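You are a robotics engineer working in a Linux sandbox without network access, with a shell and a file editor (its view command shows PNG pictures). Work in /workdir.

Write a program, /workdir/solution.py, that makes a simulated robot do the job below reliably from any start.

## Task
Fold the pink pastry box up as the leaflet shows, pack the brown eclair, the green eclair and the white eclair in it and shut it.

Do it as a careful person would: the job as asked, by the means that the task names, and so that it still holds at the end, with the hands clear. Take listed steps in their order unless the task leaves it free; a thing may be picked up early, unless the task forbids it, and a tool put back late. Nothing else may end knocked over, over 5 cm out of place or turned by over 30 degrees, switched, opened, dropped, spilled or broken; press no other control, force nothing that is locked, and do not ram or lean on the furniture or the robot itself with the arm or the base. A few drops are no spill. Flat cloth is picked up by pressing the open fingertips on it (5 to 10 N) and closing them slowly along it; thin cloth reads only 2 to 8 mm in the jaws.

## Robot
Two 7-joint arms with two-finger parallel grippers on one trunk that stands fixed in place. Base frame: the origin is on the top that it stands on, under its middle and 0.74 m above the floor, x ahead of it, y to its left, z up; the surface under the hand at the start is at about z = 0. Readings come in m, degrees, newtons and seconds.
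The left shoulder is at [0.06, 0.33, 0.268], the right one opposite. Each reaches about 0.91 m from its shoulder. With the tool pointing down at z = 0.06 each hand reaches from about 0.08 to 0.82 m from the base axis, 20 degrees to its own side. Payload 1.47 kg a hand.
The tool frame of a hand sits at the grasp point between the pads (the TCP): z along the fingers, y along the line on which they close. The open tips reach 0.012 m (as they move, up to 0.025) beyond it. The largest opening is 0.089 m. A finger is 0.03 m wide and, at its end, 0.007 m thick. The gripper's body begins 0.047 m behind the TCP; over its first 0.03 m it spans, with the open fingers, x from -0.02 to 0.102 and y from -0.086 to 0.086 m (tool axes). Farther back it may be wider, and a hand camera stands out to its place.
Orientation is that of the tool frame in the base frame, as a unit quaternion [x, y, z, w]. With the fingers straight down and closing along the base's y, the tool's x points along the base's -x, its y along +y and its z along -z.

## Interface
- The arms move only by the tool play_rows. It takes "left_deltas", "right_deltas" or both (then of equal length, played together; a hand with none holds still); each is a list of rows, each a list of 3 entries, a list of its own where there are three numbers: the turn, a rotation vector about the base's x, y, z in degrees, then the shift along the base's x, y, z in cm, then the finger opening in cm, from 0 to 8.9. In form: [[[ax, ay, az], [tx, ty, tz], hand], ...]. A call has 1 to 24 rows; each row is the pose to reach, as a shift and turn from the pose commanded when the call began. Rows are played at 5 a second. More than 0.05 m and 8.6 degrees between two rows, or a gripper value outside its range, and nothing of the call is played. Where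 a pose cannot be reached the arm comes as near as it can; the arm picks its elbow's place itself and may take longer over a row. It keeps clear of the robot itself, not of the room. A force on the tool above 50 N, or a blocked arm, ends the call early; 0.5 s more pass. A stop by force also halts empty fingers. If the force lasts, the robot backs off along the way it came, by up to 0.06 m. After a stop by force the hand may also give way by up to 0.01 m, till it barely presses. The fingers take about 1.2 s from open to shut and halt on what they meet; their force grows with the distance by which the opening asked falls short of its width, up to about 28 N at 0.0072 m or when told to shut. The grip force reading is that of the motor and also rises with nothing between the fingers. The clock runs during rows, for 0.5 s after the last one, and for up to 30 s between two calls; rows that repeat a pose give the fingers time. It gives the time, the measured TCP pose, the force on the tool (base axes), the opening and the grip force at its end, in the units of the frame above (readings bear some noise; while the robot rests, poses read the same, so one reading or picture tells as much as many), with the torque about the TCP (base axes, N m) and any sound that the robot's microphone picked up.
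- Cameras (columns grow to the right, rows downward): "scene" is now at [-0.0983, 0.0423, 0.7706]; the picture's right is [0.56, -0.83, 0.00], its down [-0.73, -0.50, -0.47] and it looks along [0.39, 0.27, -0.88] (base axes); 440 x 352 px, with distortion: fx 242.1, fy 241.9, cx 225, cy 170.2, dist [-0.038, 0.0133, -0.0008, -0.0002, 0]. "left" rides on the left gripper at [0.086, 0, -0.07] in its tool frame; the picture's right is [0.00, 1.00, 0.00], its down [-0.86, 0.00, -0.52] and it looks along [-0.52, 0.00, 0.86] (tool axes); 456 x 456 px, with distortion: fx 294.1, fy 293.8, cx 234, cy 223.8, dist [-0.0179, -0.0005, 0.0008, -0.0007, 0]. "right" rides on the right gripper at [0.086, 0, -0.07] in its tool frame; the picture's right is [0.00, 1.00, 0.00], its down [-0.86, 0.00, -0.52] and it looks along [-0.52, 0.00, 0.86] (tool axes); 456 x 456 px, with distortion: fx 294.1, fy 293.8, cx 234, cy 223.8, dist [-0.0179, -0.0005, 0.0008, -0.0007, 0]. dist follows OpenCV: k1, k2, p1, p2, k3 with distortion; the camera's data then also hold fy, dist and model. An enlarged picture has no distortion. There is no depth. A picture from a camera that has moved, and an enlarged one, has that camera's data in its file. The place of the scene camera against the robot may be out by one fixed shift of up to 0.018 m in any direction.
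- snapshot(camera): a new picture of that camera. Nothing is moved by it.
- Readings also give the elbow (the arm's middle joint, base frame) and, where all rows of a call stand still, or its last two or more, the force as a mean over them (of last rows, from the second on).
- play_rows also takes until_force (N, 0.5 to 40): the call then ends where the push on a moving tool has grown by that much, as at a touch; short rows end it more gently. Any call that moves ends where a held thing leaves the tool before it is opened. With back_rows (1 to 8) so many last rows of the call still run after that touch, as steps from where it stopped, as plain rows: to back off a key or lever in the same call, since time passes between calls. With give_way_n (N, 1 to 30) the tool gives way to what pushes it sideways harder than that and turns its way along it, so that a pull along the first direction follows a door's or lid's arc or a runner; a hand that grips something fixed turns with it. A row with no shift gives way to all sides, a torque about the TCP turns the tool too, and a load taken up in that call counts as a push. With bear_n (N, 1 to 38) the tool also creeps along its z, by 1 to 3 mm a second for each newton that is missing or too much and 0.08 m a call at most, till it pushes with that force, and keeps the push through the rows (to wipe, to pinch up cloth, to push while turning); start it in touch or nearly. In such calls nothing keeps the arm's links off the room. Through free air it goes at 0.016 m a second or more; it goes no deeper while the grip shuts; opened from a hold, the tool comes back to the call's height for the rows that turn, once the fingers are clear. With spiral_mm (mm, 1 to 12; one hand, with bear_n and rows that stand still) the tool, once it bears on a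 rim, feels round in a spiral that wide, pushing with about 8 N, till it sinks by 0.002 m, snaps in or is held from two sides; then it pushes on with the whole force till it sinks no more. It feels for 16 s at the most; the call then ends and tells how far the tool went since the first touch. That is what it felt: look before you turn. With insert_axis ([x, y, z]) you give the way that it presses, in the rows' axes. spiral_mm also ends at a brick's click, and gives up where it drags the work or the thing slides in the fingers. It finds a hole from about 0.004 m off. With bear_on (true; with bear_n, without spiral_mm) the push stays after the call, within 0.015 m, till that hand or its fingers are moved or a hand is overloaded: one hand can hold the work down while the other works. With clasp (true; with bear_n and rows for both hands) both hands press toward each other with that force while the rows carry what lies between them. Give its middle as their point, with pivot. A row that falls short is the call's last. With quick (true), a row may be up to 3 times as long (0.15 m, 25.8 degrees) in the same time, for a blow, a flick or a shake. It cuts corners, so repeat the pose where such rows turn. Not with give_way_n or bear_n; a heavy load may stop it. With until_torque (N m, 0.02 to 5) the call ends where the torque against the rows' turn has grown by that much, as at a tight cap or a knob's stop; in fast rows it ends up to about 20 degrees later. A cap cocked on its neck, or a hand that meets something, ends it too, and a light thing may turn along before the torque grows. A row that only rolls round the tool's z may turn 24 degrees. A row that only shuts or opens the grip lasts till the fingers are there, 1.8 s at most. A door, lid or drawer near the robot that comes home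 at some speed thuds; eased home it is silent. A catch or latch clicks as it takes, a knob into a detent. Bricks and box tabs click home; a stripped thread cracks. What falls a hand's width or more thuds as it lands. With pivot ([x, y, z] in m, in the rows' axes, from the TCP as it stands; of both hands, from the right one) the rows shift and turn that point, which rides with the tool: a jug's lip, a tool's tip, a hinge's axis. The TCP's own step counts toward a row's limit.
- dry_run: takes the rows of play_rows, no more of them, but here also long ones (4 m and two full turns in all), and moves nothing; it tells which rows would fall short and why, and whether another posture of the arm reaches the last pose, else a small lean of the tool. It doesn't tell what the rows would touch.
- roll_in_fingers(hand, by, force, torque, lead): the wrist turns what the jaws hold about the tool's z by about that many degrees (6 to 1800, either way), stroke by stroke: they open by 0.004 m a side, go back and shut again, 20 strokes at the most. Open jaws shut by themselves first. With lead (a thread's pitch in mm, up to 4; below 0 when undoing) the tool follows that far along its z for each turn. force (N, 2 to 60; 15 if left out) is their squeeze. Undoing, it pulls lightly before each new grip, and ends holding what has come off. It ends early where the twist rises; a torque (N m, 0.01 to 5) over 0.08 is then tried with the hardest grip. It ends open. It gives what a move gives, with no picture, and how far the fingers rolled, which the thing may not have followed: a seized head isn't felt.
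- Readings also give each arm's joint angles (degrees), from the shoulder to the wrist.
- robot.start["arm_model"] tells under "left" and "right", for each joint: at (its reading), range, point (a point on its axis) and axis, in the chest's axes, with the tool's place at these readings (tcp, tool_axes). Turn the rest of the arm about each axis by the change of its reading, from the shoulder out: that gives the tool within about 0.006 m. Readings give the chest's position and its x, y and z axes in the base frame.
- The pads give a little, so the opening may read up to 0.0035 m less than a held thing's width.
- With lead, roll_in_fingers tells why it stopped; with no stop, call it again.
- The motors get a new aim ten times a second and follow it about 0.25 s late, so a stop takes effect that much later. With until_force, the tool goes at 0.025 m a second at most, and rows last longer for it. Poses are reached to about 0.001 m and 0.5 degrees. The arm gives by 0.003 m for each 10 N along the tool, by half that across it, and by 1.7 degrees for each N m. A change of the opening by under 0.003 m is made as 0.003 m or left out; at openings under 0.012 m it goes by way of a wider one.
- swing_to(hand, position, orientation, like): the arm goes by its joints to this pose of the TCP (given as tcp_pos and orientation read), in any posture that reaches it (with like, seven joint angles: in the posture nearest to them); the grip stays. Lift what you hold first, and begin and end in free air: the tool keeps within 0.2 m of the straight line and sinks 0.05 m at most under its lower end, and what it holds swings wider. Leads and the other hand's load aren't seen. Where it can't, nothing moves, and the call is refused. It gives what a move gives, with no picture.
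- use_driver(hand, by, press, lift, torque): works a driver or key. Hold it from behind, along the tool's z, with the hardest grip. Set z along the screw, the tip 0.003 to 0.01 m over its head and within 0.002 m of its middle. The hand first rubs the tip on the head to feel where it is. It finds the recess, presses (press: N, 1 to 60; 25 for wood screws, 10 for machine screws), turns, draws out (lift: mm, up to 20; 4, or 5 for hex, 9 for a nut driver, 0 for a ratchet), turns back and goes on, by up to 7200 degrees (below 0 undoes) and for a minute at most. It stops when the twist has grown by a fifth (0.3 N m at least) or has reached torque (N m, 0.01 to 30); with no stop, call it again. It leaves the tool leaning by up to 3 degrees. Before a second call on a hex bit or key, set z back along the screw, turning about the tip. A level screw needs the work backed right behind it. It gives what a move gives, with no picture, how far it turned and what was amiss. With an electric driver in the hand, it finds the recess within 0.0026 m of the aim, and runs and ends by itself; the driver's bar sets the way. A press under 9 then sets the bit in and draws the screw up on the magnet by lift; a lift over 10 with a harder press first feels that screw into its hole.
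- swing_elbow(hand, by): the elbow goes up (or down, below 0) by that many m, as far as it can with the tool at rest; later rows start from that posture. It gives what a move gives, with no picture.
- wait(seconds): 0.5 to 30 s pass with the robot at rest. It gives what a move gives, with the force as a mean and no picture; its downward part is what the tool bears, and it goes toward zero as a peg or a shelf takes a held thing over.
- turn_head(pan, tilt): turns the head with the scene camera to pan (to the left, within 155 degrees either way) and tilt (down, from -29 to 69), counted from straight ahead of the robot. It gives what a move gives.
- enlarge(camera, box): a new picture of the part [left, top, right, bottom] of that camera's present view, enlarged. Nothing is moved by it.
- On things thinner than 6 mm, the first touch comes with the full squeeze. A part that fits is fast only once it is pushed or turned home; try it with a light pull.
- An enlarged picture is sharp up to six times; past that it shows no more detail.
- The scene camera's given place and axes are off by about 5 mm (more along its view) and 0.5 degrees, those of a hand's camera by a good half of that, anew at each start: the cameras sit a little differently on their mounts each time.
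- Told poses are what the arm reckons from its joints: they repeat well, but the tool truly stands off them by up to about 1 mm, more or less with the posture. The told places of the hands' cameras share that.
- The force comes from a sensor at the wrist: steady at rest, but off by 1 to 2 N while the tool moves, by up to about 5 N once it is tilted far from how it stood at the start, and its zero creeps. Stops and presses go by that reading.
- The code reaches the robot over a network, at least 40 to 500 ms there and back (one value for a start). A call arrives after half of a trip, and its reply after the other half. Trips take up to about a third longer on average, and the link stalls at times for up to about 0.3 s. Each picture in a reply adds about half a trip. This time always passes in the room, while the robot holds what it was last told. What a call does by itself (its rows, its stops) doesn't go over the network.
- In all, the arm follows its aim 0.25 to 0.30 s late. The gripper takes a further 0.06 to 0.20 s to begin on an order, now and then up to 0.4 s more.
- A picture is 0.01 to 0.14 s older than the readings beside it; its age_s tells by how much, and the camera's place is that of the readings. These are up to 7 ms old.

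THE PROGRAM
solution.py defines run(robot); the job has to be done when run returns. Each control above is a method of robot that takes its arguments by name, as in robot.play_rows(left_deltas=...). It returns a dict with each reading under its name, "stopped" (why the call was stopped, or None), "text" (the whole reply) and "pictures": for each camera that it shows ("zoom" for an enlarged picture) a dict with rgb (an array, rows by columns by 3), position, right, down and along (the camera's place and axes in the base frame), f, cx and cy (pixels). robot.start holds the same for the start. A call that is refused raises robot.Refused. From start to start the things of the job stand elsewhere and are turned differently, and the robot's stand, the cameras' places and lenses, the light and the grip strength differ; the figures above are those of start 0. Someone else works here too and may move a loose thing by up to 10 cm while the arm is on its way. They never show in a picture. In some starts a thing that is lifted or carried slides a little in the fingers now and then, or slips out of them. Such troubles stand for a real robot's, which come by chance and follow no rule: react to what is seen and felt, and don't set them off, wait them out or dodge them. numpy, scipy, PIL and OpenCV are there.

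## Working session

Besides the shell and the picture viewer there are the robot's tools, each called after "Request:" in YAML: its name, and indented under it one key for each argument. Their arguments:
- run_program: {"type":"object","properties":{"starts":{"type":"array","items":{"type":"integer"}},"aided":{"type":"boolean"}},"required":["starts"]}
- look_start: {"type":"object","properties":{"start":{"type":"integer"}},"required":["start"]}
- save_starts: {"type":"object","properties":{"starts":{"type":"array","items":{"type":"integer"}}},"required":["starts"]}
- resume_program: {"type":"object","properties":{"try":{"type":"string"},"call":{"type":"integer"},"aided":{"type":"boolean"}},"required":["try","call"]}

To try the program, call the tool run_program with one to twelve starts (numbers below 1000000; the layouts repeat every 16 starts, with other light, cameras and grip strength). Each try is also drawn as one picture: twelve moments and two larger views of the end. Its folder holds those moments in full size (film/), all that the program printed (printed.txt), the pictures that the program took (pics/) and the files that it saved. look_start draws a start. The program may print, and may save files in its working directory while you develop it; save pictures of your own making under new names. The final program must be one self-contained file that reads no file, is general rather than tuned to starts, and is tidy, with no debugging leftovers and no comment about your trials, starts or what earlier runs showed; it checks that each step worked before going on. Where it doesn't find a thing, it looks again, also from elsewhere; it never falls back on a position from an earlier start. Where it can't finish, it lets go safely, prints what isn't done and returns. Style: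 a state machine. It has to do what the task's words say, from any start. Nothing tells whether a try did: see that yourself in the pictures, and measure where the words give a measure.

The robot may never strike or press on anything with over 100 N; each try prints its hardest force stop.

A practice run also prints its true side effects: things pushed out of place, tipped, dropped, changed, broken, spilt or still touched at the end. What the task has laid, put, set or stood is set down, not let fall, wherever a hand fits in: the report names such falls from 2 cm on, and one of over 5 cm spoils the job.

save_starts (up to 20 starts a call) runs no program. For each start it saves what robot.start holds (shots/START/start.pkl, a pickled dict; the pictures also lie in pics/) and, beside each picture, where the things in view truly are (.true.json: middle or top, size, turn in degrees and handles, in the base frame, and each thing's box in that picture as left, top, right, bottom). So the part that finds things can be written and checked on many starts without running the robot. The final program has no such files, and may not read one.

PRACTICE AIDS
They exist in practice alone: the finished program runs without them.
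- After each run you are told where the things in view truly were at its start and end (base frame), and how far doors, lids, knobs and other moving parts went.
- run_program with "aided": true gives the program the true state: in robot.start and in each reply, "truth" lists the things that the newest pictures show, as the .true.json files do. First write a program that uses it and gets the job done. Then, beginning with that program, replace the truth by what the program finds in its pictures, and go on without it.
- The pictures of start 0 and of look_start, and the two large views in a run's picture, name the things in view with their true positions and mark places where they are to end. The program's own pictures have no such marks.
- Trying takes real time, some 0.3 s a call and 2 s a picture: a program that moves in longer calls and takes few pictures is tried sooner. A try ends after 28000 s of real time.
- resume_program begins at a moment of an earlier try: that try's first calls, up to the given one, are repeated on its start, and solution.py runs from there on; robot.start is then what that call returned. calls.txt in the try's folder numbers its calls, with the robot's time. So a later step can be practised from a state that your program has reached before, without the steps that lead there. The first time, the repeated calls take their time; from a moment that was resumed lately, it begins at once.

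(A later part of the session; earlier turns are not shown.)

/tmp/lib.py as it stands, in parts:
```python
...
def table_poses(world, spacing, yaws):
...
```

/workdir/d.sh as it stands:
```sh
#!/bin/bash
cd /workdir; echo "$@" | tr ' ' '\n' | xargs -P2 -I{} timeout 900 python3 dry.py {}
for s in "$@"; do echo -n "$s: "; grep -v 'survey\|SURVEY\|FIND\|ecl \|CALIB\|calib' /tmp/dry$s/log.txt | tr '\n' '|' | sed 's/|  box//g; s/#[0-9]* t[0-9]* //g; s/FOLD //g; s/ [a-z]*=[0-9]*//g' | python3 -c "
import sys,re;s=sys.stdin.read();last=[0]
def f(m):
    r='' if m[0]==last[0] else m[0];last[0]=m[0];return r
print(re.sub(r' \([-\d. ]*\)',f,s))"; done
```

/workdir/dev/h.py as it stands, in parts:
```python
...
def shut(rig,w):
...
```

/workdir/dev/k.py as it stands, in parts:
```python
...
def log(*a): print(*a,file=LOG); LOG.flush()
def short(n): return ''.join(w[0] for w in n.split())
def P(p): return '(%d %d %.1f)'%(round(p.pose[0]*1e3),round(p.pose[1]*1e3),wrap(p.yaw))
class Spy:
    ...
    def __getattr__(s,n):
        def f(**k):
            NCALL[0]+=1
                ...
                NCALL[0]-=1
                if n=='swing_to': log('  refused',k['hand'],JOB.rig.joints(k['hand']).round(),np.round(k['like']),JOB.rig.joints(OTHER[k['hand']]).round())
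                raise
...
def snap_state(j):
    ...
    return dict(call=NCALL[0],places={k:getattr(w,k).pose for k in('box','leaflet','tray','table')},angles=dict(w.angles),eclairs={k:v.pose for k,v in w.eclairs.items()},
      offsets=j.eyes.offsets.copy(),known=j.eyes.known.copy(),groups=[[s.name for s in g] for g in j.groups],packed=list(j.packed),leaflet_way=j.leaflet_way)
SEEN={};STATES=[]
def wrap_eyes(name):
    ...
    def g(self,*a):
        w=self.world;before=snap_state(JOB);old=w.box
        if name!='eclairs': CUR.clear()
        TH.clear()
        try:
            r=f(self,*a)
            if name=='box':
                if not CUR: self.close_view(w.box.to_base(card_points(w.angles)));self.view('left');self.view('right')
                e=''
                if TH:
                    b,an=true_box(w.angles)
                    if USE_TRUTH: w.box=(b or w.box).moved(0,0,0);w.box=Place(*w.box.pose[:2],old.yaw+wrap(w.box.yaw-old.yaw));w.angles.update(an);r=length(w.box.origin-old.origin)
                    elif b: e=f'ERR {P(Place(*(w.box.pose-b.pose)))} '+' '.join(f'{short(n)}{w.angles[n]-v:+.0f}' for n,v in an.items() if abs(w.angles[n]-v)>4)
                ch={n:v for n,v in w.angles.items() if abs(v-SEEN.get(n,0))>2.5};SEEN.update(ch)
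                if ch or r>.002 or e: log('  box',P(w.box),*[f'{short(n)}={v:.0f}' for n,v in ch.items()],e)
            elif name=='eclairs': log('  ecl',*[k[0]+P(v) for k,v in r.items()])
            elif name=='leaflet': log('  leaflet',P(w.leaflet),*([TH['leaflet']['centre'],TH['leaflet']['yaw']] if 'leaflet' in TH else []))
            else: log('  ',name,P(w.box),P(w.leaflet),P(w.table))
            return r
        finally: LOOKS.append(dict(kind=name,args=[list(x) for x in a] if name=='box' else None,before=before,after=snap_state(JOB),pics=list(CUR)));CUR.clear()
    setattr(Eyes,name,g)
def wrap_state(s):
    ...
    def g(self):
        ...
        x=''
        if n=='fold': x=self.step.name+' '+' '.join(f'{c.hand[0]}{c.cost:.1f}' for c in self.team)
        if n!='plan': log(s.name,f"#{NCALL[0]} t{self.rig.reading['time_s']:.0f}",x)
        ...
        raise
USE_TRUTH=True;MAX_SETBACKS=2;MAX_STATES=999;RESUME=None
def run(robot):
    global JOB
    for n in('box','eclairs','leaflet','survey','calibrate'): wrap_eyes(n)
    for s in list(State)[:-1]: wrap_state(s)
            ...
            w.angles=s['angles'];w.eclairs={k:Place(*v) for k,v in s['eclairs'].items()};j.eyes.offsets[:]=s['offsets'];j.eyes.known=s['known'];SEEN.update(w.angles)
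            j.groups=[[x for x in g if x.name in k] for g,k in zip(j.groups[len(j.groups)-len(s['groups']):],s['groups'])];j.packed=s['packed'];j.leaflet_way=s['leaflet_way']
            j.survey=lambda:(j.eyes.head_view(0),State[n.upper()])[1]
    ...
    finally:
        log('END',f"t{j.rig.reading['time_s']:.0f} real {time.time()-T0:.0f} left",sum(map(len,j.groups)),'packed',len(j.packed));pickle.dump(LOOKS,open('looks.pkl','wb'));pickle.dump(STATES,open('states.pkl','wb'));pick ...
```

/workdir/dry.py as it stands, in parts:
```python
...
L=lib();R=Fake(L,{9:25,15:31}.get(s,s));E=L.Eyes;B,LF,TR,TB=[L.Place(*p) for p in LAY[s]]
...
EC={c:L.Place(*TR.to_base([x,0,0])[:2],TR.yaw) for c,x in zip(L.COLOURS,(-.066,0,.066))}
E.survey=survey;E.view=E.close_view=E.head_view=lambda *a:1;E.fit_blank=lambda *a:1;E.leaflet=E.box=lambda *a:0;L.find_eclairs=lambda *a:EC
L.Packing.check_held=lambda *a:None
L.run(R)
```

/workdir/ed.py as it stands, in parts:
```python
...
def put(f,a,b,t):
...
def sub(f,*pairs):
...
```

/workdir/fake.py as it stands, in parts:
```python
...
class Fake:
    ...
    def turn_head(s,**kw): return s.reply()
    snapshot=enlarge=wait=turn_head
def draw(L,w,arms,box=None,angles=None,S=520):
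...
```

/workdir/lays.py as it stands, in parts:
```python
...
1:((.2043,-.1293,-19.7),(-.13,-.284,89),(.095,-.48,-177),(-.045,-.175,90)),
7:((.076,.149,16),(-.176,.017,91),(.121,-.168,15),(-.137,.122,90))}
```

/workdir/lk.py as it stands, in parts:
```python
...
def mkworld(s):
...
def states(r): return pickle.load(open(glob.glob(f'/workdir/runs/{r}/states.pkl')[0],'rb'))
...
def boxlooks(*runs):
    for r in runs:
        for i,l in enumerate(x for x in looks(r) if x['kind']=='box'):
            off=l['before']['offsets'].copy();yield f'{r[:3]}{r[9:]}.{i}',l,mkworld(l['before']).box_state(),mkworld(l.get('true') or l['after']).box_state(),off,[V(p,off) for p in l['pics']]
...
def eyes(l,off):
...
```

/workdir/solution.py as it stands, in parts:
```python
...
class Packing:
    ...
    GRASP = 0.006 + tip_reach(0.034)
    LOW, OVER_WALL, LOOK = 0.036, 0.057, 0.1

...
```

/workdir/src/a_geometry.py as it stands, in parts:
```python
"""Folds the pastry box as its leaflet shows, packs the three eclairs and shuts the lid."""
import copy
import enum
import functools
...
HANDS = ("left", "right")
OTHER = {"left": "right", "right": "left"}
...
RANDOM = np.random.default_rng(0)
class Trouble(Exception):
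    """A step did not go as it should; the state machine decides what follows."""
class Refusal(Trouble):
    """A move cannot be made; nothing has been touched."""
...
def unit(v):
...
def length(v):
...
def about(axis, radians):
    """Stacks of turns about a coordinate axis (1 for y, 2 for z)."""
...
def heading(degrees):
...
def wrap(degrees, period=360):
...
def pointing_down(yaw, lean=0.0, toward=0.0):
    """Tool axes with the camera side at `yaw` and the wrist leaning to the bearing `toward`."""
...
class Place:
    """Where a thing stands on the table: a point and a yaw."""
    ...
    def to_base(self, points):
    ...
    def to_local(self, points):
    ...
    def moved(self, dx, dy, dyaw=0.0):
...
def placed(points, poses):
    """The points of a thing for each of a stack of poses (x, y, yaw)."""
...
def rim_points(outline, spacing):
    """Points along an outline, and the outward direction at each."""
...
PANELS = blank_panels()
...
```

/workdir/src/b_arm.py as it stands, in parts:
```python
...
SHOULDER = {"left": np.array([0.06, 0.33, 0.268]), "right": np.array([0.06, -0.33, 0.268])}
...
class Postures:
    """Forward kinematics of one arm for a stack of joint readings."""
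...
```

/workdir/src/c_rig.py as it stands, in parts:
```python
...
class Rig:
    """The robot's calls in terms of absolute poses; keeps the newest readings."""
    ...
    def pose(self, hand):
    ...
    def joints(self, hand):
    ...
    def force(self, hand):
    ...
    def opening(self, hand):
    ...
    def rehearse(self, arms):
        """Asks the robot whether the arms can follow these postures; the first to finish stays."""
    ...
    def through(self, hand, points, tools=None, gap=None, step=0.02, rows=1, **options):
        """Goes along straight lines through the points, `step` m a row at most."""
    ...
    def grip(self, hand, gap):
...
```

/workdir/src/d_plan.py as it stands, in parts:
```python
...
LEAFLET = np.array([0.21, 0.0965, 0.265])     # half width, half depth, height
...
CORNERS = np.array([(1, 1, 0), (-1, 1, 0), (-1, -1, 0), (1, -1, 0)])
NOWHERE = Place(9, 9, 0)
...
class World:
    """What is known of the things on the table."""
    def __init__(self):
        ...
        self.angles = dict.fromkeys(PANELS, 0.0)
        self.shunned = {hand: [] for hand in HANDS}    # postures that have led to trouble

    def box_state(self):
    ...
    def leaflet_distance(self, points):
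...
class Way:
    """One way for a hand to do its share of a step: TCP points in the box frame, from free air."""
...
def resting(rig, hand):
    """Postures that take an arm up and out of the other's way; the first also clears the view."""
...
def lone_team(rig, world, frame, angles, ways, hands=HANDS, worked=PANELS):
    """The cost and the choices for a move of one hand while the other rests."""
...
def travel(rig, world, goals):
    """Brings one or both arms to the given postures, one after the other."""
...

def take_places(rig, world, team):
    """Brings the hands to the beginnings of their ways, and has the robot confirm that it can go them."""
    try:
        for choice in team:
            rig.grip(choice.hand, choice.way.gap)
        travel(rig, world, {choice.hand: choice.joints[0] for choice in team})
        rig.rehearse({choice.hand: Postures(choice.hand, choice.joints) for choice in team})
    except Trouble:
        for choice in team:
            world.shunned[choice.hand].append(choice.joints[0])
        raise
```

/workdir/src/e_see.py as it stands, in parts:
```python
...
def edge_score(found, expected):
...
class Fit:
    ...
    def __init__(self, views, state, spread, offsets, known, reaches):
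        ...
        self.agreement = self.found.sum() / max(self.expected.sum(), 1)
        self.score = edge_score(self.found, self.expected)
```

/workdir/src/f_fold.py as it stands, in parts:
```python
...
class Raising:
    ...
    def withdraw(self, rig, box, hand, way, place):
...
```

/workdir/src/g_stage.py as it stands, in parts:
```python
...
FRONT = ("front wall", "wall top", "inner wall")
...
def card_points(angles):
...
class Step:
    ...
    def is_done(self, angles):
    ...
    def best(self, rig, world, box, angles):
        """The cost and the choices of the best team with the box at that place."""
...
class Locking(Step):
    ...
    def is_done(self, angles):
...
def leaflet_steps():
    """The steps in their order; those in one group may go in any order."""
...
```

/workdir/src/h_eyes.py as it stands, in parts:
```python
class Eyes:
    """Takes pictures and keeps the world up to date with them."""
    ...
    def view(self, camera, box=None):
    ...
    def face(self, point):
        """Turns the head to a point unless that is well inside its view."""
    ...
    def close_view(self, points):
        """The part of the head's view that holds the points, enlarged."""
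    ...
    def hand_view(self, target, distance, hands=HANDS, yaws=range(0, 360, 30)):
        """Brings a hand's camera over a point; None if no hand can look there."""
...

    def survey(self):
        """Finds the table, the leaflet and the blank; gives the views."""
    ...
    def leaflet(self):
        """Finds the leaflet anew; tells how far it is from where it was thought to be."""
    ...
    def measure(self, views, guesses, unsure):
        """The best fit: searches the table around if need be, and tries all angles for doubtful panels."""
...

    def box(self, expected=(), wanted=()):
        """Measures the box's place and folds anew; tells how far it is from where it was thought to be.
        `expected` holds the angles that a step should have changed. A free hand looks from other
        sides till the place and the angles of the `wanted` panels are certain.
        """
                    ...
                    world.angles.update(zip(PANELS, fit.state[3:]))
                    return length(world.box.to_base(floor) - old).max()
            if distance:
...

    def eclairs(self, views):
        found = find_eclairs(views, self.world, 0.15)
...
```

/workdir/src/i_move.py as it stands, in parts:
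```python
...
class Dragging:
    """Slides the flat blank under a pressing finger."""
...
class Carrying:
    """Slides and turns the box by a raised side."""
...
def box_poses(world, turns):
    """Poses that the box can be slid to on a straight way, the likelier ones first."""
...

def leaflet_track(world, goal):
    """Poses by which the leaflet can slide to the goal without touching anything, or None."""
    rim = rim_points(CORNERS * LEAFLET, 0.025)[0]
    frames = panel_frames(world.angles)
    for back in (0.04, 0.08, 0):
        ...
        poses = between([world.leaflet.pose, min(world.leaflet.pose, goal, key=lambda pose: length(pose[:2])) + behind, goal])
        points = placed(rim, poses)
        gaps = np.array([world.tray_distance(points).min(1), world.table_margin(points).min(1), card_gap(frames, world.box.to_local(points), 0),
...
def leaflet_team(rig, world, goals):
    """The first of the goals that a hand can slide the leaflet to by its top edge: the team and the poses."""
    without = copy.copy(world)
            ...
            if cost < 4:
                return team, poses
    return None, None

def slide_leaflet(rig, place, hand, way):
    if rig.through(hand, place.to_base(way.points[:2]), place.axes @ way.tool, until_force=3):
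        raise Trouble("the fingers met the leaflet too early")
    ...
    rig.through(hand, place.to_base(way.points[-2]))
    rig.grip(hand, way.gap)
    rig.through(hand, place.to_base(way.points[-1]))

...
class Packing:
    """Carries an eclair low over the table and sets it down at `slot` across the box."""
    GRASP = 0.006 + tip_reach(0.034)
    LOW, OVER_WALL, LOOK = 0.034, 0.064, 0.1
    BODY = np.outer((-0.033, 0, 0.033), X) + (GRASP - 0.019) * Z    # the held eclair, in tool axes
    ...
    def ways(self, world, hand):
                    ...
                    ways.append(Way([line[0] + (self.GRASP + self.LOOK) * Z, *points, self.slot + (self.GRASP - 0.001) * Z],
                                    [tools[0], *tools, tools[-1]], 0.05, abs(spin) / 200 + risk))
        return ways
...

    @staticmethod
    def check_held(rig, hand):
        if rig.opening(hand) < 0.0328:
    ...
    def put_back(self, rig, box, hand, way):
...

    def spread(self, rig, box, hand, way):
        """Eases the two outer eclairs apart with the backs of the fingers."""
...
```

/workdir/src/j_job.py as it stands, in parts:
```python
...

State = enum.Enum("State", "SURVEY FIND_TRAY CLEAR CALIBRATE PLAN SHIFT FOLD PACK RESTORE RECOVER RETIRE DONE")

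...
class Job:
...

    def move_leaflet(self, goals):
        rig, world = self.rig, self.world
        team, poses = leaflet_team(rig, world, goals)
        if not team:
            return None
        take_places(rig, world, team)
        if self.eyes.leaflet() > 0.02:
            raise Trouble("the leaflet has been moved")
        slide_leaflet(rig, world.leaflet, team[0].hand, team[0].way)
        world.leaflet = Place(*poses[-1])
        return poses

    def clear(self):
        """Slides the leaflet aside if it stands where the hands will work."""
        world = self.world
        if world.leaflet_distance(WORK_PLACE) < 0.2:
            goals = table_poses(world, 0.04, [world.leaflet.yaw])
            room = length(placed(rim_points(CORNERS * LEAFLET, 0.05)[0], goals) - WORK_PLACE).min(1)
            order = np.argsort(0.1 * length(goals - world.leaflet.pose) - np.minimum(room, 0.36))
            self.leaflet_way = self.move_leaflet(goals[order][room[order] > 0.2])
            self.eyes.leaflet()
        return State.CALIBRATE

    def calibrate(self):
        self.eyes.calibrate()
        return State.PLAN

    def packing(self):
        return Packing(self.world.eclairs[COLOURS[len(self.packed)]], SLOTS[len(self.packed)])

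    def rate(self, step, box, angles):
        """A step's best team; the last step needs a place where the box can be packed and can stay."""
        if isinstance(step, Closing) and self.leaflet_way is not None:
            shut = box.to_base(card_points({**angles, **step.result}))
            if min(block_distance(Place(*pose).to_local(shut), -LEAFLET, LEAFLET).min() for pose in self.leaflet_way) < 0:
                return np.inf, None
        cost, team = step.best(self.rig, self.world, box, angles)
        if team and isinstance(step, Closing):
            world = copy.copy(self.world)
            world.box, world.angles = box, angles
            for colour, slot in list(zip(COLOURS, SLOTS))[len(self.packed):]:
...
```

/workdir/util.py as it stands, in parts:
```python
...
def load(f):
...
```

```bash
cd /workdir && python3 - <<'E'
from ed import *
sub('src/i_move.py','LOW, OVER_WALL, LOOK = 0.034','LOW, OVER_WALL, LOOK = 0.036')
put('src/j_job.py','State = enum','    def survey','''State = enum.Enum("State", "SURVEY FIND_TRAY CLEAR CALIBRATE PLAN SHIFT FOLD PICK CARRY FIND_ECLAIR "
                           "RESTORE RECOVER RETIRE DONE")

COLOURS = ("brown", "green", "white")
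WORK_PLACE = np.array([0.25, 0, 0])
COMFORT = 3.8      # a team that costs more has little room
PATIENCE = 7       # setbacks at one step


class Job:
    """One method for each state; each gives the next state."""

    RESUME = {State.SHIFT: State.PLAN, State.FOLD: State.PLAN,
              State.PICK: State.FIND_ECLAIR, State.CARRY: State.FIND_ECLAIR}
    GIVE_UP = {State.RESTORE: State.RETIRE, State.RETIRE: State.DONE}

    def __init__(self, robot):
        self.rig, self.world = Rig(robot), World()
        self.eyes = Eyes(self.rig, self.world)
        self.groups = leaflet_steps()
        self.unpacked = list(COLOURS)
        self.slots = [0.037, -0.037, 0.0]
        self.leaflet_home = None    # set while the leaflet stands aside
        self.unchecked = {}         # the folds of a step that was begun
        self.shifts = self.setbacks = 0

    def run(self):
        state = State.SURVEY
        while state is not State.DONE:
            try:
                state = getattr(self, state.name.lower())()
            except Trouble as trouble:
                state = self.after_trouble(state, trouble)
        undone = [f"folding the {step.name}" for group in self.groups for step in group]
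        undone += [f"packing the {colour} eclair" for colour in self.unpacked]
        undone += ["putting the leaflet back"] * bool(self.leaflet_home)
        print("Not done: " + ", ".join(undone) if undone else "The box is folded, packed and shut.")

    def after_trouble(self, state, trouble):
        print(f"{state.name}: {trouble}")
        self.setbacks += 0.4 if isinstance(trouble, Refusal) else 1
        if state is not State.RECOVER:
            self.resume = self.RESUME.get(state, state)
        if self.setbacks > PATIENCE:
            self.resume, self.setbacks = self.GIVE_UP.get(self.resume, State.RESTORE), 0
        return self.resume if State.DONE is self.resume or State.RECOVER is state else State.RECOVER

''')
put('src/j_job.py','    def move_leaflet',None,'''    def move_leaflet(self, goals):
        """Slides the leaflet to the first of the goals that it can reach; tells whether there was one."""
        rig, world = self.rig, self.world
        team, goal = leaflet_team(rig, world, goals)
        if team:
            take_places(rig, world, team)
            if self.eyes.leaflet() > 0.02:
                raise Refusal("the leaflet has been moved")
            self.leaflet_home = self.leaflet_home or world.leaflet
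            slide_leaflet(rig, world, team[0].hand, team[0].way, goal)
            self.eyes.leaflet()
        return bool(team)

    def clear(self):
        """Slides the leaflet aside if it stands where the hands will work."""
        world = self.world
        if world.leaflet_distance(WORK_PLACE) < 0.2:
            goals = table_poses(world, 0.04, [world.leaflet.yaw])
            room = length(placed(LEAFLET_RIM, goals) - WORK_PLACE).min(1)
            order = np.argsort(0.1 * length(goals - world.leaflet.pose) - np.minimum(room, 0.36))
            self.move_leaflet(goals[order][room[order] > 0.2])
        return State.CALIBRATE

    def calibrate(self):
        self.eyes.calibrate()
        return State.PLAN

    def packings(self):
        return [Packing(self.world.eclairs[colour], slot) for colour, slot in zip(self.unpacked, self.slots)]

    def rate(self, step, box, angles):
        """A step's best team; the last step needs a place where the box can be packed and can stay."""
        then = copy.copy(self.world)
        then.box, then.angles = box, {**angles, **step.result}
        last = isinstance(step, Closing)
        if last and self.leaflet_home and all(leaflet_track(then, goal) is None for goal in around(self.leaflet_home)):
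            return np.inf, None
        cost, team = step.best(self.rig, self.world, box, angles)
        then.angles = angles
        if last and team and not all(packing.team(self.rig, then) for packing in self.packings()):
            return np.inf, None
        return cost, team

    def plan(self):
        world = self.world
        self.groups = [group for group in self.groups if group]
        if not self.groups:
            return State.RESTORE
        plans = [(*self.rate(step, world.box, world.angles), step) for step in self.groups[0]]
        cost, self.team, self.step = min(plans, key=lambda plan: plan[0])
        if not self.team or (cost > COMFORT and not self.shifts):
            return State.SHIFT
        return State.PICK if isinstance(self.step, Closing) and self.unpacked else State.FOLD

    def worth(self, box):
        """How well a place serves the coming steps, up to the first that it does not serve."""
        angles, total = dict(self.world.angles), 0
        for group in self.groups:
            costs = []
            for step in group:
                costs.append(self.rate(step, box, angles)[0])
                if costs[-1] < np.inf:
                    angles.update(step.result)
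                    total += 1 / (1 + (costs[-1] / COMFORT) ** 2)
            if max(costs) > COMFORT:
                break
        return total

    def shift(self):
        """Brings the box to a place where the hands have room for the next steps."""
        rig, world = self.rig, self.world
        self.shifts += 1
        mover = Carrying() if max(world.angles["left side"], world.angles["right side"]) > 48 else Dragging()
        places = (Place(*pose) for pose in box_poses(world, mover.TURNS)[:900])
        places = (box for box in places if any(self.rate(step, box, world.angles)[1] for step in self.groups[0]))
        for box in sorted([world.box] * bool(self.team) + list(itertools.islice(places, 16)), key=self.worth, reverse=True):
            if box is world.box:
                return State.PLAN
            team = lone_team(rig, world, world.box, world.angles, mover.ways(world, box.pose))[1]
            if team and self.shifts < 2 * PATIENCE:
                take_places(rig, world, team)
                if self.eyes.box() < 0.008:
                    mover.do(rig, world.box, team[0].hand, team[0].way)
                    world.box = box
                    self.eyes.box()
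                return State.PLAN
        raise Trouble("no place on the table serves for the next step")

    def check_fold(self):
        """Looks at what a step has done to the box, and ticks it off if it has worked."""
        self.eyes.box(self.unchecked, [self.step.witness])
        self.unchecked = {}
        done = self.step.is_done(self.world.angles)
        if done:
            self.groups[0].remove(self.step)
            self.shifts = self.setbacks = 0
        return done

    def fold(self):
        rig, world, step = self.rig, self.world, self.step
        take_places(rig, world, self.team[:2])
        if self.eyes.box() < 0.008:
            self.unchecked = step.result
            step.run(rig, world, self.team)
            if not self.check_fold():
                raise Trouble(f"the {step.name} did not stay folded")
        return State.PLAN

    def pick(self):
        rig, world, colour = self.rig, self.world, self.unpacked[0]
        expected, team = world.eclairs[colour], self.packings()[0].team(rig, world)
        self.hand, self.cues = team[0].hand, [expected.origin]
        take_places(rig, world, team)
        if self.eyes.box() > 0.008:
            return State.PLAN
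        if colour not in self.eyes.eclairs([self.eyes.view(self.hand)]):
            raise Trouble(f"the {colour} eclair is not where it was")
        self.packing = packing = self.packings()[0]
        if length(packing.eclair.origin - expected.origin) > 0.012 or abs(wrap(packing.eclair.yaw - expected.yaw, 180)) > 10:
            return State.PLAN
        self.way = packing.adjusted(world.box, team[0].way, expected)
        self.cues += list(world.box.to_base(self.way.points[::-5]))
        packing.pick(rig, world.box, self.hand, self.way)
        return State.CARRY

    def carry(self):
        """Brings the eclair to the box, makes sure that the box is still there, and stows it."""
        rig, world, packing, hand, way = self.rig, self.world, self.packing, self.hand, self.way
        self.frame = world.box
        packing.carry(rig, self.frame, hand, way, slice(1, 2))
        packing.carry(rig, self.frame, hand, way, slice(1, way.rise + 1))
        if self.eyes.box() > 0.012:
            raise Refusal("the box has been moved")
        packing.carry(rig, world.box, hand, way, slice(way.rise, -1))
        packing.stow(rig, world.box, hand, way)
        rig.shift(hand, 0.04 * Z, gap=0.089, rows=3)
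        return State.FIND_ECLAIR

    def find_eclair(self):
        """Finds the eclair whose turn it is, and ticks it off if it lies in its slot."""
        rig, world, colour = self.rig, self.world, self.unpacked[0]
        cues = [rig.pose(self.hand)[0], *self.cues, *(self.cues[0] + CORNERS * 0.08)]
        views = itertools.chain([self.eyes.view(self.hand)], (self.eyes.hand_view(cue, 0.26) for cue in cues))
        if not any(view and colour in self.eyes.eclairs([view]) for view in views):
            raise Trouble(f"the {colour} eclair is not to be seen")
        x, y, _ = world.box.to_local(world.eclairs[colour].origin)
        if len(self.slots) == 3 and x * self.slots[0] < 0 and max(abs(x), abs(y)) < 0.07:
            self.slots[:2] = self.slots[1::-1]
        if (abs(x - 1.3 * self.slots[0]) < 0.022 and abs(y) < 0.025
                and abs(wrap(world.eclairs[colour].yaw - world.box.yaw, 180)) < 20):
            del self.unpacked[0], self.slots[0]
            self.setbacks = 0
        return State.PLAN

    def restore(self):
        """Puts the leaflet back where it stood."""
        if self.leaflet_home:
            self.eyes.leaflet()
            if not self.move_leaflet(around(self.leaflet_home)):
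                raise Trouble("the leaflet's way back is blocked")
            if length(self.world.leaflet.origin - self.leaflet_home.origin) > 0.04:
                raise Trouble("the leaflet is not back in its place")
            self.leaflet_home = None
        return State.RETIRE

    def recover(self):
        """Lets go of whatever is held, lifts the hands and looks again."""
        rig = self.rig
        if rig.carrying:
            self.packing.put_back(rig, self.frame, self.hand, self.way)
        for hand in HANDS:
            withdraw(rig, hand)
        if self.unchecked:
            for choice in self.team:
                self.world.shunned[choice.hand].append(choice.joints[0])
            self.check_fold()
        elif self.resume is not State.SURVEY and self.world.box is not NOWHERE:
            self.eyes.box()
        return self.resume

    def retire(self):
        take_places(self.rig, self.world, [resting(self.rig, hand)[0] for hand in HANDS])
        return State.DONE


def run(robot):
    Job(robot).run()
''')
# spreading becomes a step of its own
sub('src/j_job.py','SHIFT FOLD PICK CARRY FIND_ECLAIR "','SHIFT FOLD SPREAD PICK CARRY FIND_ECLAIR "',
'State.FOLD: State.PLAN,\n','State.FOLD: State.PLAN, State.SPREAD: State.PLAN,\n',
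'''        return State.PICK if isinstance(self.step, Closing) and self.unpacked else State.FOLD
''','''        if isinstance(self.step, Closing) and self.unpacked:
            return State.SPREAD if len(self.unpacked) == 1 and not self.middle_is_free else State.PICK
        return State.FOLD
''','''        self.leaflet_home = None    #''','''        self.middle_is_free = False
        self.leaflet_home = None    #''','''    def pick(self):''','''    def spread(self):
        """Makes room for the last eclair between the other two."""
        rig, world, spreading = self.rig, self.world, Spreading()
        team = lone_team(rig, world, world.box, world.angles, spreading.ways(), worked=())[1]
        if not team:
            raise Trouble("no hand reaches into the box")
        take_places(rig, world, team)
        if self.eyes.box() < 0.008:
            spreading.do(rig, world.box, team[0].hand, team[0].way)
            self.middle_is_free = True
        return State.PLAN

    def pick(self):''')
put('src/i_move.py','    def spread(self',None,'''
class Spreading:
    """Eases the two outer eclairs apart with the backs of the fingers."""

    def ways(self):
        return [Way(np.outer((0.1, 0.025, 0.001), Z) + Packing.GRASP * Z, pointing_down(yaw), 0.0) for yaw in (90, 270)]

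    def do(self, rig, box, hand, way):
        rig.through(hand, box.to_base(way.points[1]))
        if not rig.through(hand, box.to_base(way.points[2]), until_force=3):
            rig.shift(hand, -0.001 * Z, gap=0.038)
            rig.grip(hand, 0.03)
        rig.through(hand, box.to_base(way.points[0]))
''')
sub('src/i_move.py','abs(spin) / 200 + risk))','abs(spin) / 200 + risk, rise=max(high.argmax(), 1)))',
'''    @staticmethod
    def check_held''','''    def adjusted(self, box, way, expected):
        """A way that was planned for a slightly different place of the eclair, bent to the true one."""
        shares = np.clip(1.25 - np.arange(len(way.points)) / 4, 0, 1)
        shift = box.to_local(self.eclair.origin) - box.to_local(expected.origin)
        spins = about(2, shares * np.radians(wrap(self.eclair.yaw - expected.yaw, 180)))
        return Way(way.points + np.outer(shares, shift), spins @ way.tools, way.gap, rise=way.rise)

    @staticmethod
    def check_held''',
'''    rim = rim_points(CORNERS * LEAFLET, 0.025)[0]
''','','placed(rim, poses)','placed(LEAFLET_RIM, poses)','''def leaflet_track(''','''LEAFLET_RIM = rim_points(CORNERS * LEAFLET, 0.025)[0]


def around(place):
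    """The pose of a place, then poses a little off it."""
    return place.pose + np.array([0 * X] + [off * heading(place.yaw + a) for off in (0.012, 0.024) for a in (90, 0, 180)])


def leaflet_track(''','the team and the poses."""','the team and the goal."""','return team, poses','return team, Place(*goal)',
'''def slide_leaflet(rig, place, hand, way):
''','''def slide_leaflet(rig, world, hand, way, goal):
    place = world.leaflet
''','''    rig.grip(hand, way.gap)
    rig.through(hand, place''','''    world.leaflet = goal
    rig.grip(hand, way.gap)
    rig.through(hand, place''')
sub('src/h_eyes.py','''                    return length(world.box.to_base(floor) - old).max()''','''                    return length(world.box.to_base(floor) - old).max() if len(views) == 3 else np.inf''',
'''        sides till the place and the angles of the `wanted` panels are certain.''','''        sides till the place and the angles of the `wanted` panels are certain; then the hands have
        left their places, and the answer is infinite.''')
sub('dev/k.py',"packed=list(j.packed),leaflet_way=j.leaflet_way)","unpacked=list(j.unpacked),slots=list(j.slots),mid=j.middle_is_free,home=j.leaflet_home and j.leaflet_home.pose)",
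"j.packed=s['packed'];j.leaflet_way=s['leaflet_way']","j.unpacked=s['unpacked'];j.slots=s['slots'];j.middle_is_free=s['mid'];j.leaflet_home=None if s['home'] is None else Place(*s['home']);j.eyes.calibration=s['offsets'].copy()",
"'packed',len(j.packed)","'unpacked',len(j.unpacked)","args=[list(x) for x in a]","args=[copy.copy(x) for x in a]",
"""                    if USE_TRUTH: w.box=(b or w.box).moved(0,0,0);w.box=Place(*w.box.pose[:2],old.yaw+wrap(w.box.yaw-old.yaw));w.angles.update(an);r=length(w.box.origin-old.origin)
                    elif b: e=f'ERR {P(Place(*(w.box.pose-b.pose)))} '+' '.join(f'{short(n)}{w.angles[n]-v:+.0f}' for n,v in an.items() if abs(w.angles[n]-v)>4)
""","""                    if b:
                        b=Place(*b.pose[:2],old.yaw+wrap(b.yaw-old.yaw));true=snap_state(JOB);true['places']['box']=b.pose;true['angles']=an;d=w.box.pose-b.pose
                        e=(P(Place(*d)) if (np.abs(d)>[.0025,.0025,1]).any() else '')+' '.join(f'{short(n)}{w.angles[n]-v:+.0f}' for n,v in an.items() if abs(w.angles[n]-v)>(30 if n in FRONT[1:] else 7));e=e and 'ERR'+e
                    if len(CUR)>4: e+=f' v{len(CUR)}'
""","old=w.box\n","old=w.box;true=None\n","pics=list(CUR))","pics=list(CUR),true=true)","abs(v-SEEN.get(n,0))>2.5","abs(v-SEEN.get(n,0))>5","if ch or r>.002 or e: log('  box',P(w.box),","if ch or r>.008 or e: log('  box',P(w.box)*bool(r>.008),","USE_TRUTH=True;MAX_SETBACKS=2","MAX_SETBACKS=3",
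"log('  leaflet',P(w.leaflet),*([TH['leaflet']['centre'],TH['leaflet']['yaw']] if 'leaflet' in TH else []))","log('  lf',P(w.leaflet),*([round(length(w.leaflet.origin[:2]-TH['leaflet']['centre'][:2])*1e3)] if 'leaflet' in TH else []))",
"log('  ecl',*[k[0]+P(v) for k,v in r.items()])","log('  ecl',''.join(k[0] for k in r),*[P(Place(*w.box.to_local(v.origin)[:2],wrap(v.yaw-w.box.yaw,180))) for k,v in r.items() if k==JOB.unpacked[0] and length(v.origin-w.box.origin)<.1])",
"else: log('  ',name,P(w.box),P(w.leaflet),P(w.table))","elif name=='survey': log('  ',P(w.box),P(w.leaflet),P(w.table))",
"if n=='swing_to': log('  refused',k['hand'],JOB.rig.joints(k['hand']).round(),np.round(k['like']),JOB.rig.joints(OTHER[k['hand']]).round())","TRACE.append((NCALL[0],'refused',k,{a:b for a,b in JOB.rig.reading.items() if 'joint' in a}))",
"x=self.step.name+' '+' '.join(f'{c.hand[0]}{c.cost:.1f}' for c in self.team)","x=short(self.step.name)+f' {sum(c.cost for c in self.team):.0f}'")
sub('dry.py',"L.Packing.check_held=lambda *a:None","""L.Packing.check_held=lambda *a:None
def bx(e,exp=(),w=()): e.world.angles.update(exp);return 0
E.box=bx;st=L.Packing.stow
def stow(p,rig,box,*a): st(p,rig,box,*a);EC[L.JOB.unpacked[0]]=L.Place(*box.to_base(p.slot)[:2],box.yaw)
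L.Packing.stow=stow;E.calibration=0""")
sub('fake.py','snapshot=enlarge=wait','dry_run=snapshot=enlarge=wait')
sub('lays.py','7:((.076','''3:((.087,-.156,-27),(-.21,-.169,78.5),(.119,-.551,-28),(-.155,-.18,90)),
7:((.076''')
E
ls shots; ./build.sh k; time ./d.sh 0 3 7 8
```

```text
0
1
10
1000
11
12
13
14
16
17
2
23
25
3
31
4
41
47
5
6
7
8
Still running in the background as job /tmp/bash_jobs.1000/7dd6d68f842f (pid 8827).
```

```bash
cd /workdir && tail -4 /tmp/bash_jobs.1000/7dd6d68f842f/stdout; tail -5 /tmp/bash_jobs.1000/7dd6d68f842f/stderr; python3 - <<'E'
from ed import *
put('src/h_eyes.py','    def box(self','    def eclairs','''    def box_views(self):
        world = self.world
        self.face(world.box.origin)
        return [self.view(hand) for hand in HANDS] + [self.close_view(world.box.to_base(card_points(world.angles)))]

    def box(self, expected=(), wanted=()):
        """Measures the box's place and folds anew. `expected` holds the angles that a step should have changed.

        A hand looks from other sides till the place and the angles of the `wanted` panels are certain.
        """
        world, guesses = self.world, [self.world.box_state()]
        if expected:
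            world.angles.update(expected)
            guesses.insert(0, world.box_state())
        views = self.box_views()
        for distance in (0.24, 0.34, 0.28, None):
            fit = self.measure(views, guesses, expected)
            if fit.is_plausible():
                world.box = Place(*fit.state[:3])
                if fit.is_certain(wanted) or not distance:
                    world.angles.update(zip(PANELS, fit.state[3:]))
                    return
            view = distance and self.hand_view(world.box.to_base(0.05 * Y), distance, yaws=RANDOM.uniform(0, 360, 5))
            if view:
                views += [view, self.close_view(world.box.to_base(CORNERS * 0.25))]
        raise Trouble("the box is not to be made out")

    def confirm_box(self):
        """A last look before the hands go down; as they may hide much, it counts only if it is clear."""
        world, floor = self.world, PANELS["floor"].outline
        fit = self.measure(self.box_views(), [world.box_state()], ())
        off = length(Place(*fit.state[:3]).to_base(floor) - world.box.to_base(floor)).max()
        if fit.is_plausible() and (fit.is_certain() or off > 0.008):
            world.box = Place(*fit.state[:3])
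        if fit.expected.sum() > 30 and (off > 0.008 or fit.agreement < 0.5):
            raise Refusal("the box is not where it was")

''')
sub('src/e_see.py','''        self.score = edge_score(self.found, self.expected)
''','''        self.score = edge_score(self.found, self.expected)

    def is_plausible(self):
        return self.agreement > 0.6 and self.found.sum() > 30

    def is_certain(self, panels=()):
        limits = [0.0012, 0.0012, 0.5] + [4 if name in panels else np.inf for name in PANELS]
        return (np.sqrt(np.diag(self.errors))[:len(limits)] < limits).all()
''')
put('src/d_plan.py','def take_places',None,'''def take_places(rig, world, team):
    """Brings the hands to the beginnings of their ways, and has the robot confirm that it can go them."""
    world.team = team
    for choice in team:
        rig.grip(choice.hand, choice.way.gap)
    travel(rig, world, {choice.hand: choice.joints[0] for choice in team})
    rig.rehearse({choice.hand: Postures(choice.hand, choice.joints) for choice in team})


def withdraw(rig, hand):
    """Loosens a hand's grip and draws it back from the table, by the first way that is free."""
    rig.aim[hand] = point, tool = rig.pose(hand)
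    if 0.001 < rig.opening(hand) - rig.gap[hand] or point[2] < 0.09 or length(rig.force(hand)) > 6:
        rig.grip(hand, min(rig.opening(hand) + 0.008, 0.089))
        for direction in (-tool[:, 2], Z, unit(SHOULDER[hand] + 0.3 * X - point)):
            with contextlib.suppress(Trouble):
                if not rig.shift(hand, direction * 0.07, until_force=20):
                    return
''')
sub('src/a_geometry.py','import copy\n','import contextlib\nimport copy\n')
sub('src/d_plan.py','''        self.shunned =''','''        self.team = []                                 # what the hands last set out to do
        self.shunned =''')
sub('src/j_job.py','''                if self.eyes.box() < 0.008:
                    mover.do(rig, world.box, team[0].hand, team[0].way)
                    world.box = box
                    self.eyes.box()
''','''                self.eyes.confirm_box()
                mover.do(rig, world.box, team[0].hand, team[0].way)
                world.box = box
                self.eyes.box()
''','''        if self.eyes.box() < 0.008:
            self.unchecked = step.result
            step.run(rig, world, self.team)
            if not self.check_fold():
                raise Trouble(f"the {step.name} did not stay folded")
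''','''        self.eyes.confirm_box()
        self.unchecked = step.result
        step.run(rig, world, self.team)
        if not self.check_fold():
            raise Trouble(f"the {step.name} did not stay folded")
''','''        if self.eyes.box() < 0.008:
            spreading.do(rig, world.box, team[0].hand, team[0].way)
            self.middle_is_free = True
''','''        self.eyes.confirm_box()
        spreading.do(rig, world.box, team[0].hand, team[0].way)
        self.middle_is_free = True
''','''        if self.eyes.box() > 0.008:
            return State.PLAN
''','''        self.eyes.confirm_box()
''','''        if self.eyes.box() > 0.012:
            raise Refusal("the box has been moved")
''','''        self.eyes.confirm_box()
''','''        rig = self.rig
        if rig.carrying:''','''        rig, world = self.rig, self.world
        for choice in world.team:
            world.shunned[choice.hand].append(choice.joints[0])
        if rig.carrying:''','''            for choice in self.team:
                self.world.shunned[choice.hand].append(choice.joints[0])
''','','State.SURVEY and self.world.box','State.SURVEY and world.box')
sub('dev/k.py',"for n in('box',","for n in('box','confirm_box',","if name=='box':\n                if not CUR: self.close_view(w.box.to_base(card_points(w.angles)));self.view('left');self.view('right')\n","if 'box' in name:\n                r=length(w.box.origin-old.origin)\n","if name=='box' else None","if 'box' in name else None")
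sub('lk.py',"x['kind']=='box'","'box' in x['kind']")
sub('dry.py','E.box=bx','E.box=E.confirm_box=bx')
E
./build.sh k
```

```text
0:    (124 187 143.0) (281 16 -132.0) (301 105 -135.0)|CLEAR |  lf (281 16 -132.0)|  lf (499 417 -132.0)|ls 2  |SHIFT |rs 2  |lbe 1  |rbe 1  |SHIFT |lfe 1  |rfe 1  |fw 2  |iw 2  |rlw 1  |lf 2  |llw 2  |SHIFT |bw 2  |SHIFT |bw 1  |SHIFT |TROUBLE no place on the table serves for the next step shift:2172|RECOVER |Traceback (most recent call last):|  File "/workdir/solution.py", line 2394, in run|    j.run()|    ~~~~~^^|  File "/workdir/solution.py", line 2038, in run|    state getattr(self, state.name.lower())()|  File "/workdir/solution.py", line 2366, in g|    return f(self) if sum(x[0]!='plan' for x in STATES)<=MAX_STATES else State.DONE|           ~^^^^^^|  File "/workdir/solution.py", line 2269, in recover|    withdraw(rig, hand)|    ^^^^^^^^|NameError: name 'withdraw' is not defined||END t558 real 294 left 1 unpacked 3|
3:    (87 -156 -27.0) (-210 -169 78.5) (-155 -180 90.0)|CLEAR |SHIFT |ls 2  |rs 1  |SHIFT |rbe 2  |lbe 2  |SHIFT |rfe 2  |lfe 3  |fw 2  |iw 4  |llw 2  |rlw 1  |lf 2  |SHIFT |bw 1  |bw 2  |SHIFT |TROUBLE no place on the table serves for the next step shift:2172|RECOVER |Traceback (most recent call last):|  File "/workdir/solution.py", line 2394, in run|    j.run()|    ~~~~~^^|  File "/workdir/solution.py", line 2038, in run|    state getattr(self, state.name.lower())()|  File "/workdir/solution.py", line 2366, in g|    return f(self) if sum(x[0]!='plan' for x in STATES)<=MAX_STATES else State.DONE|           ~^^^^^^|  File "/workdir/solution.py", line 2269, in recover|    withdraw(rig, hand)|    ^^^^^^^^|NameError: name 'withdraw' is not defined||END t576 real 257 left 1 unpacked 3|
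7:    (76 149 16.0) (-176 17 91.0) (-137 122 90.0)|CLEAR |rs 2  |SHIFT |ls 1  |rbe 2  |SHIFT |lbe 1  |SHIFT |rfe 1  |lfe 1  |fw 3  |SHIFT |iw 4  |lf 2  |SHIFT |llw 2  |SHIFT |rlw 2  |bw 3  |bw 2  |SHIFT |TROUBLE no place on the table serves for the next step shift:2172|RECOVER |Traceback (most recent call last):|  File "/workdir/solution.py", line 2394, in run|    j.run()|    ~~~~~^^|  File "/workdir/solution.py", line 2038, in run|    state getattr(self, state.name.lower())()|  File "/workdir/solution.py", line 2366, in g|    return f(self) if sum(x[0]!='plan' for x in STATES)<=MAX_STATES else State.DONE|           ~^^^^^^|  File "/workdir/solution.py", line 2269, in recover|    withdraw(rig, hand)|    ^^^^^^^^|NameError: name 'withdraw' is not defined||END t617 real 276 left 1 unpacked 3|
8:    (98 137 126.0) (303 -37 -134.0) (301 105 -135.0)|CLEAR |  lf (303 -37 -134.0)|  lf (612 303 -134.0)|SHIFT |ls 1  |rs 1  |lbe 1  |SHIFT |rbe 1  |lfe 3  |rfe 2  |fw 1  |iw 2  |SHIFT |llw 2  |lf 2  |SHIFT |rlw 1  |bw 2  |bw 2  |SHIFT |TROUBLE no place on the table serves for the next step shift:2172|RECOVER |Traceback (most recent call last):|  File "/workdir/solution.py", line 2394, in run|    j.run()|    ~~~~~^^|  File "/workdir/solution.py", line 2038, in run|    state getattr(self, state.name.lower())()|  File "/workdir/solution.py", line 2366, in g|    return f(self) if sum(x[0]!='plan' for x in STATES)<=MAX_STATES else State.DONE|           ~^^^^^^|  File "/workdir/solution.py", line 2269, in recover|    withdraw(rig, hand)|    ^^^^^^^^|NameError: name 'withdraw' is not defined||END t557 real 336 left 1 unpacked 3|

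real	10m32.059s
user	18m50.303s
sys	0m20.463s
```

```bash
cd /workdir && cat >> lk.py <<'E'
def job(s):
    from fake import Fake
    j=Job(Fake(L,0));j.world=w=mkworld(s);j.rig.reading=dict(j.rig.reading)
    for h in HANDS: j.rig.reading[h+'_joint angles']=[15,0,0,110,0,70,0.]
    j.groups=[[x for x in g if x.name in k] for g,k in zip(j.groups[len(j.groups)-len(s['groups']):],s['groups'])];j.leaflet_home=None if s['home'] is None else Place(*s['home']);return j,w
E
cat > /tmp/cl.py <<'E'
for lay in sys.argv[1:]:
    j,w=job(pickle.load(open(f'/tmp/dry{lay}/states.pkl','rb'))[-1][1]);step=j.groups[-1][0];P=box_poses(w,Carrying.TURNS);c=np.zeros(4,int);T=np.zeros(3)
    for pose in P[:250]:
        then=copy.copy(w);then.box=Place(*pose);then.angles={**w.angles,**step.result};t=time.time()
        a=not(j.leaflet_home and all(leaflet_track(then,g) is None for g in around(j.leaflet_home)));T[0]+=time.time()-t;t=time.time();then.angles=w.angles
        b=bool(step.best(j.rig,w,then.box,w.angles)[1]);T[1]+=time.time()-t;t=time.time()
        p=b and all(p.team(j.rig,then) for p in j.packings());T[2]+=time.time()-t;c+=[a,b,a and b,p]
        if b and not p and c[1]<3: print([len(p.ways(then,h)) for p in j.packings() for h in HANDS],[bool(p.team(j.rig,then)) for p in j.packings()])
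    print(lay,len(P),'leaflet ok, closing, both, pack',c,T)
E
./py 0 3 </tmp/cl.py
```

```text
0 1888 leaflet ok, closing, both, pack [22 28  6 22] [ 8.454  5.036 35.784]
[60, 42, 60, 42, 60, 28] [False, False, False]
3 167 leaflet ok, closing, both, pack [167  29  29   2] [ 0.    9.2  13.94]
```

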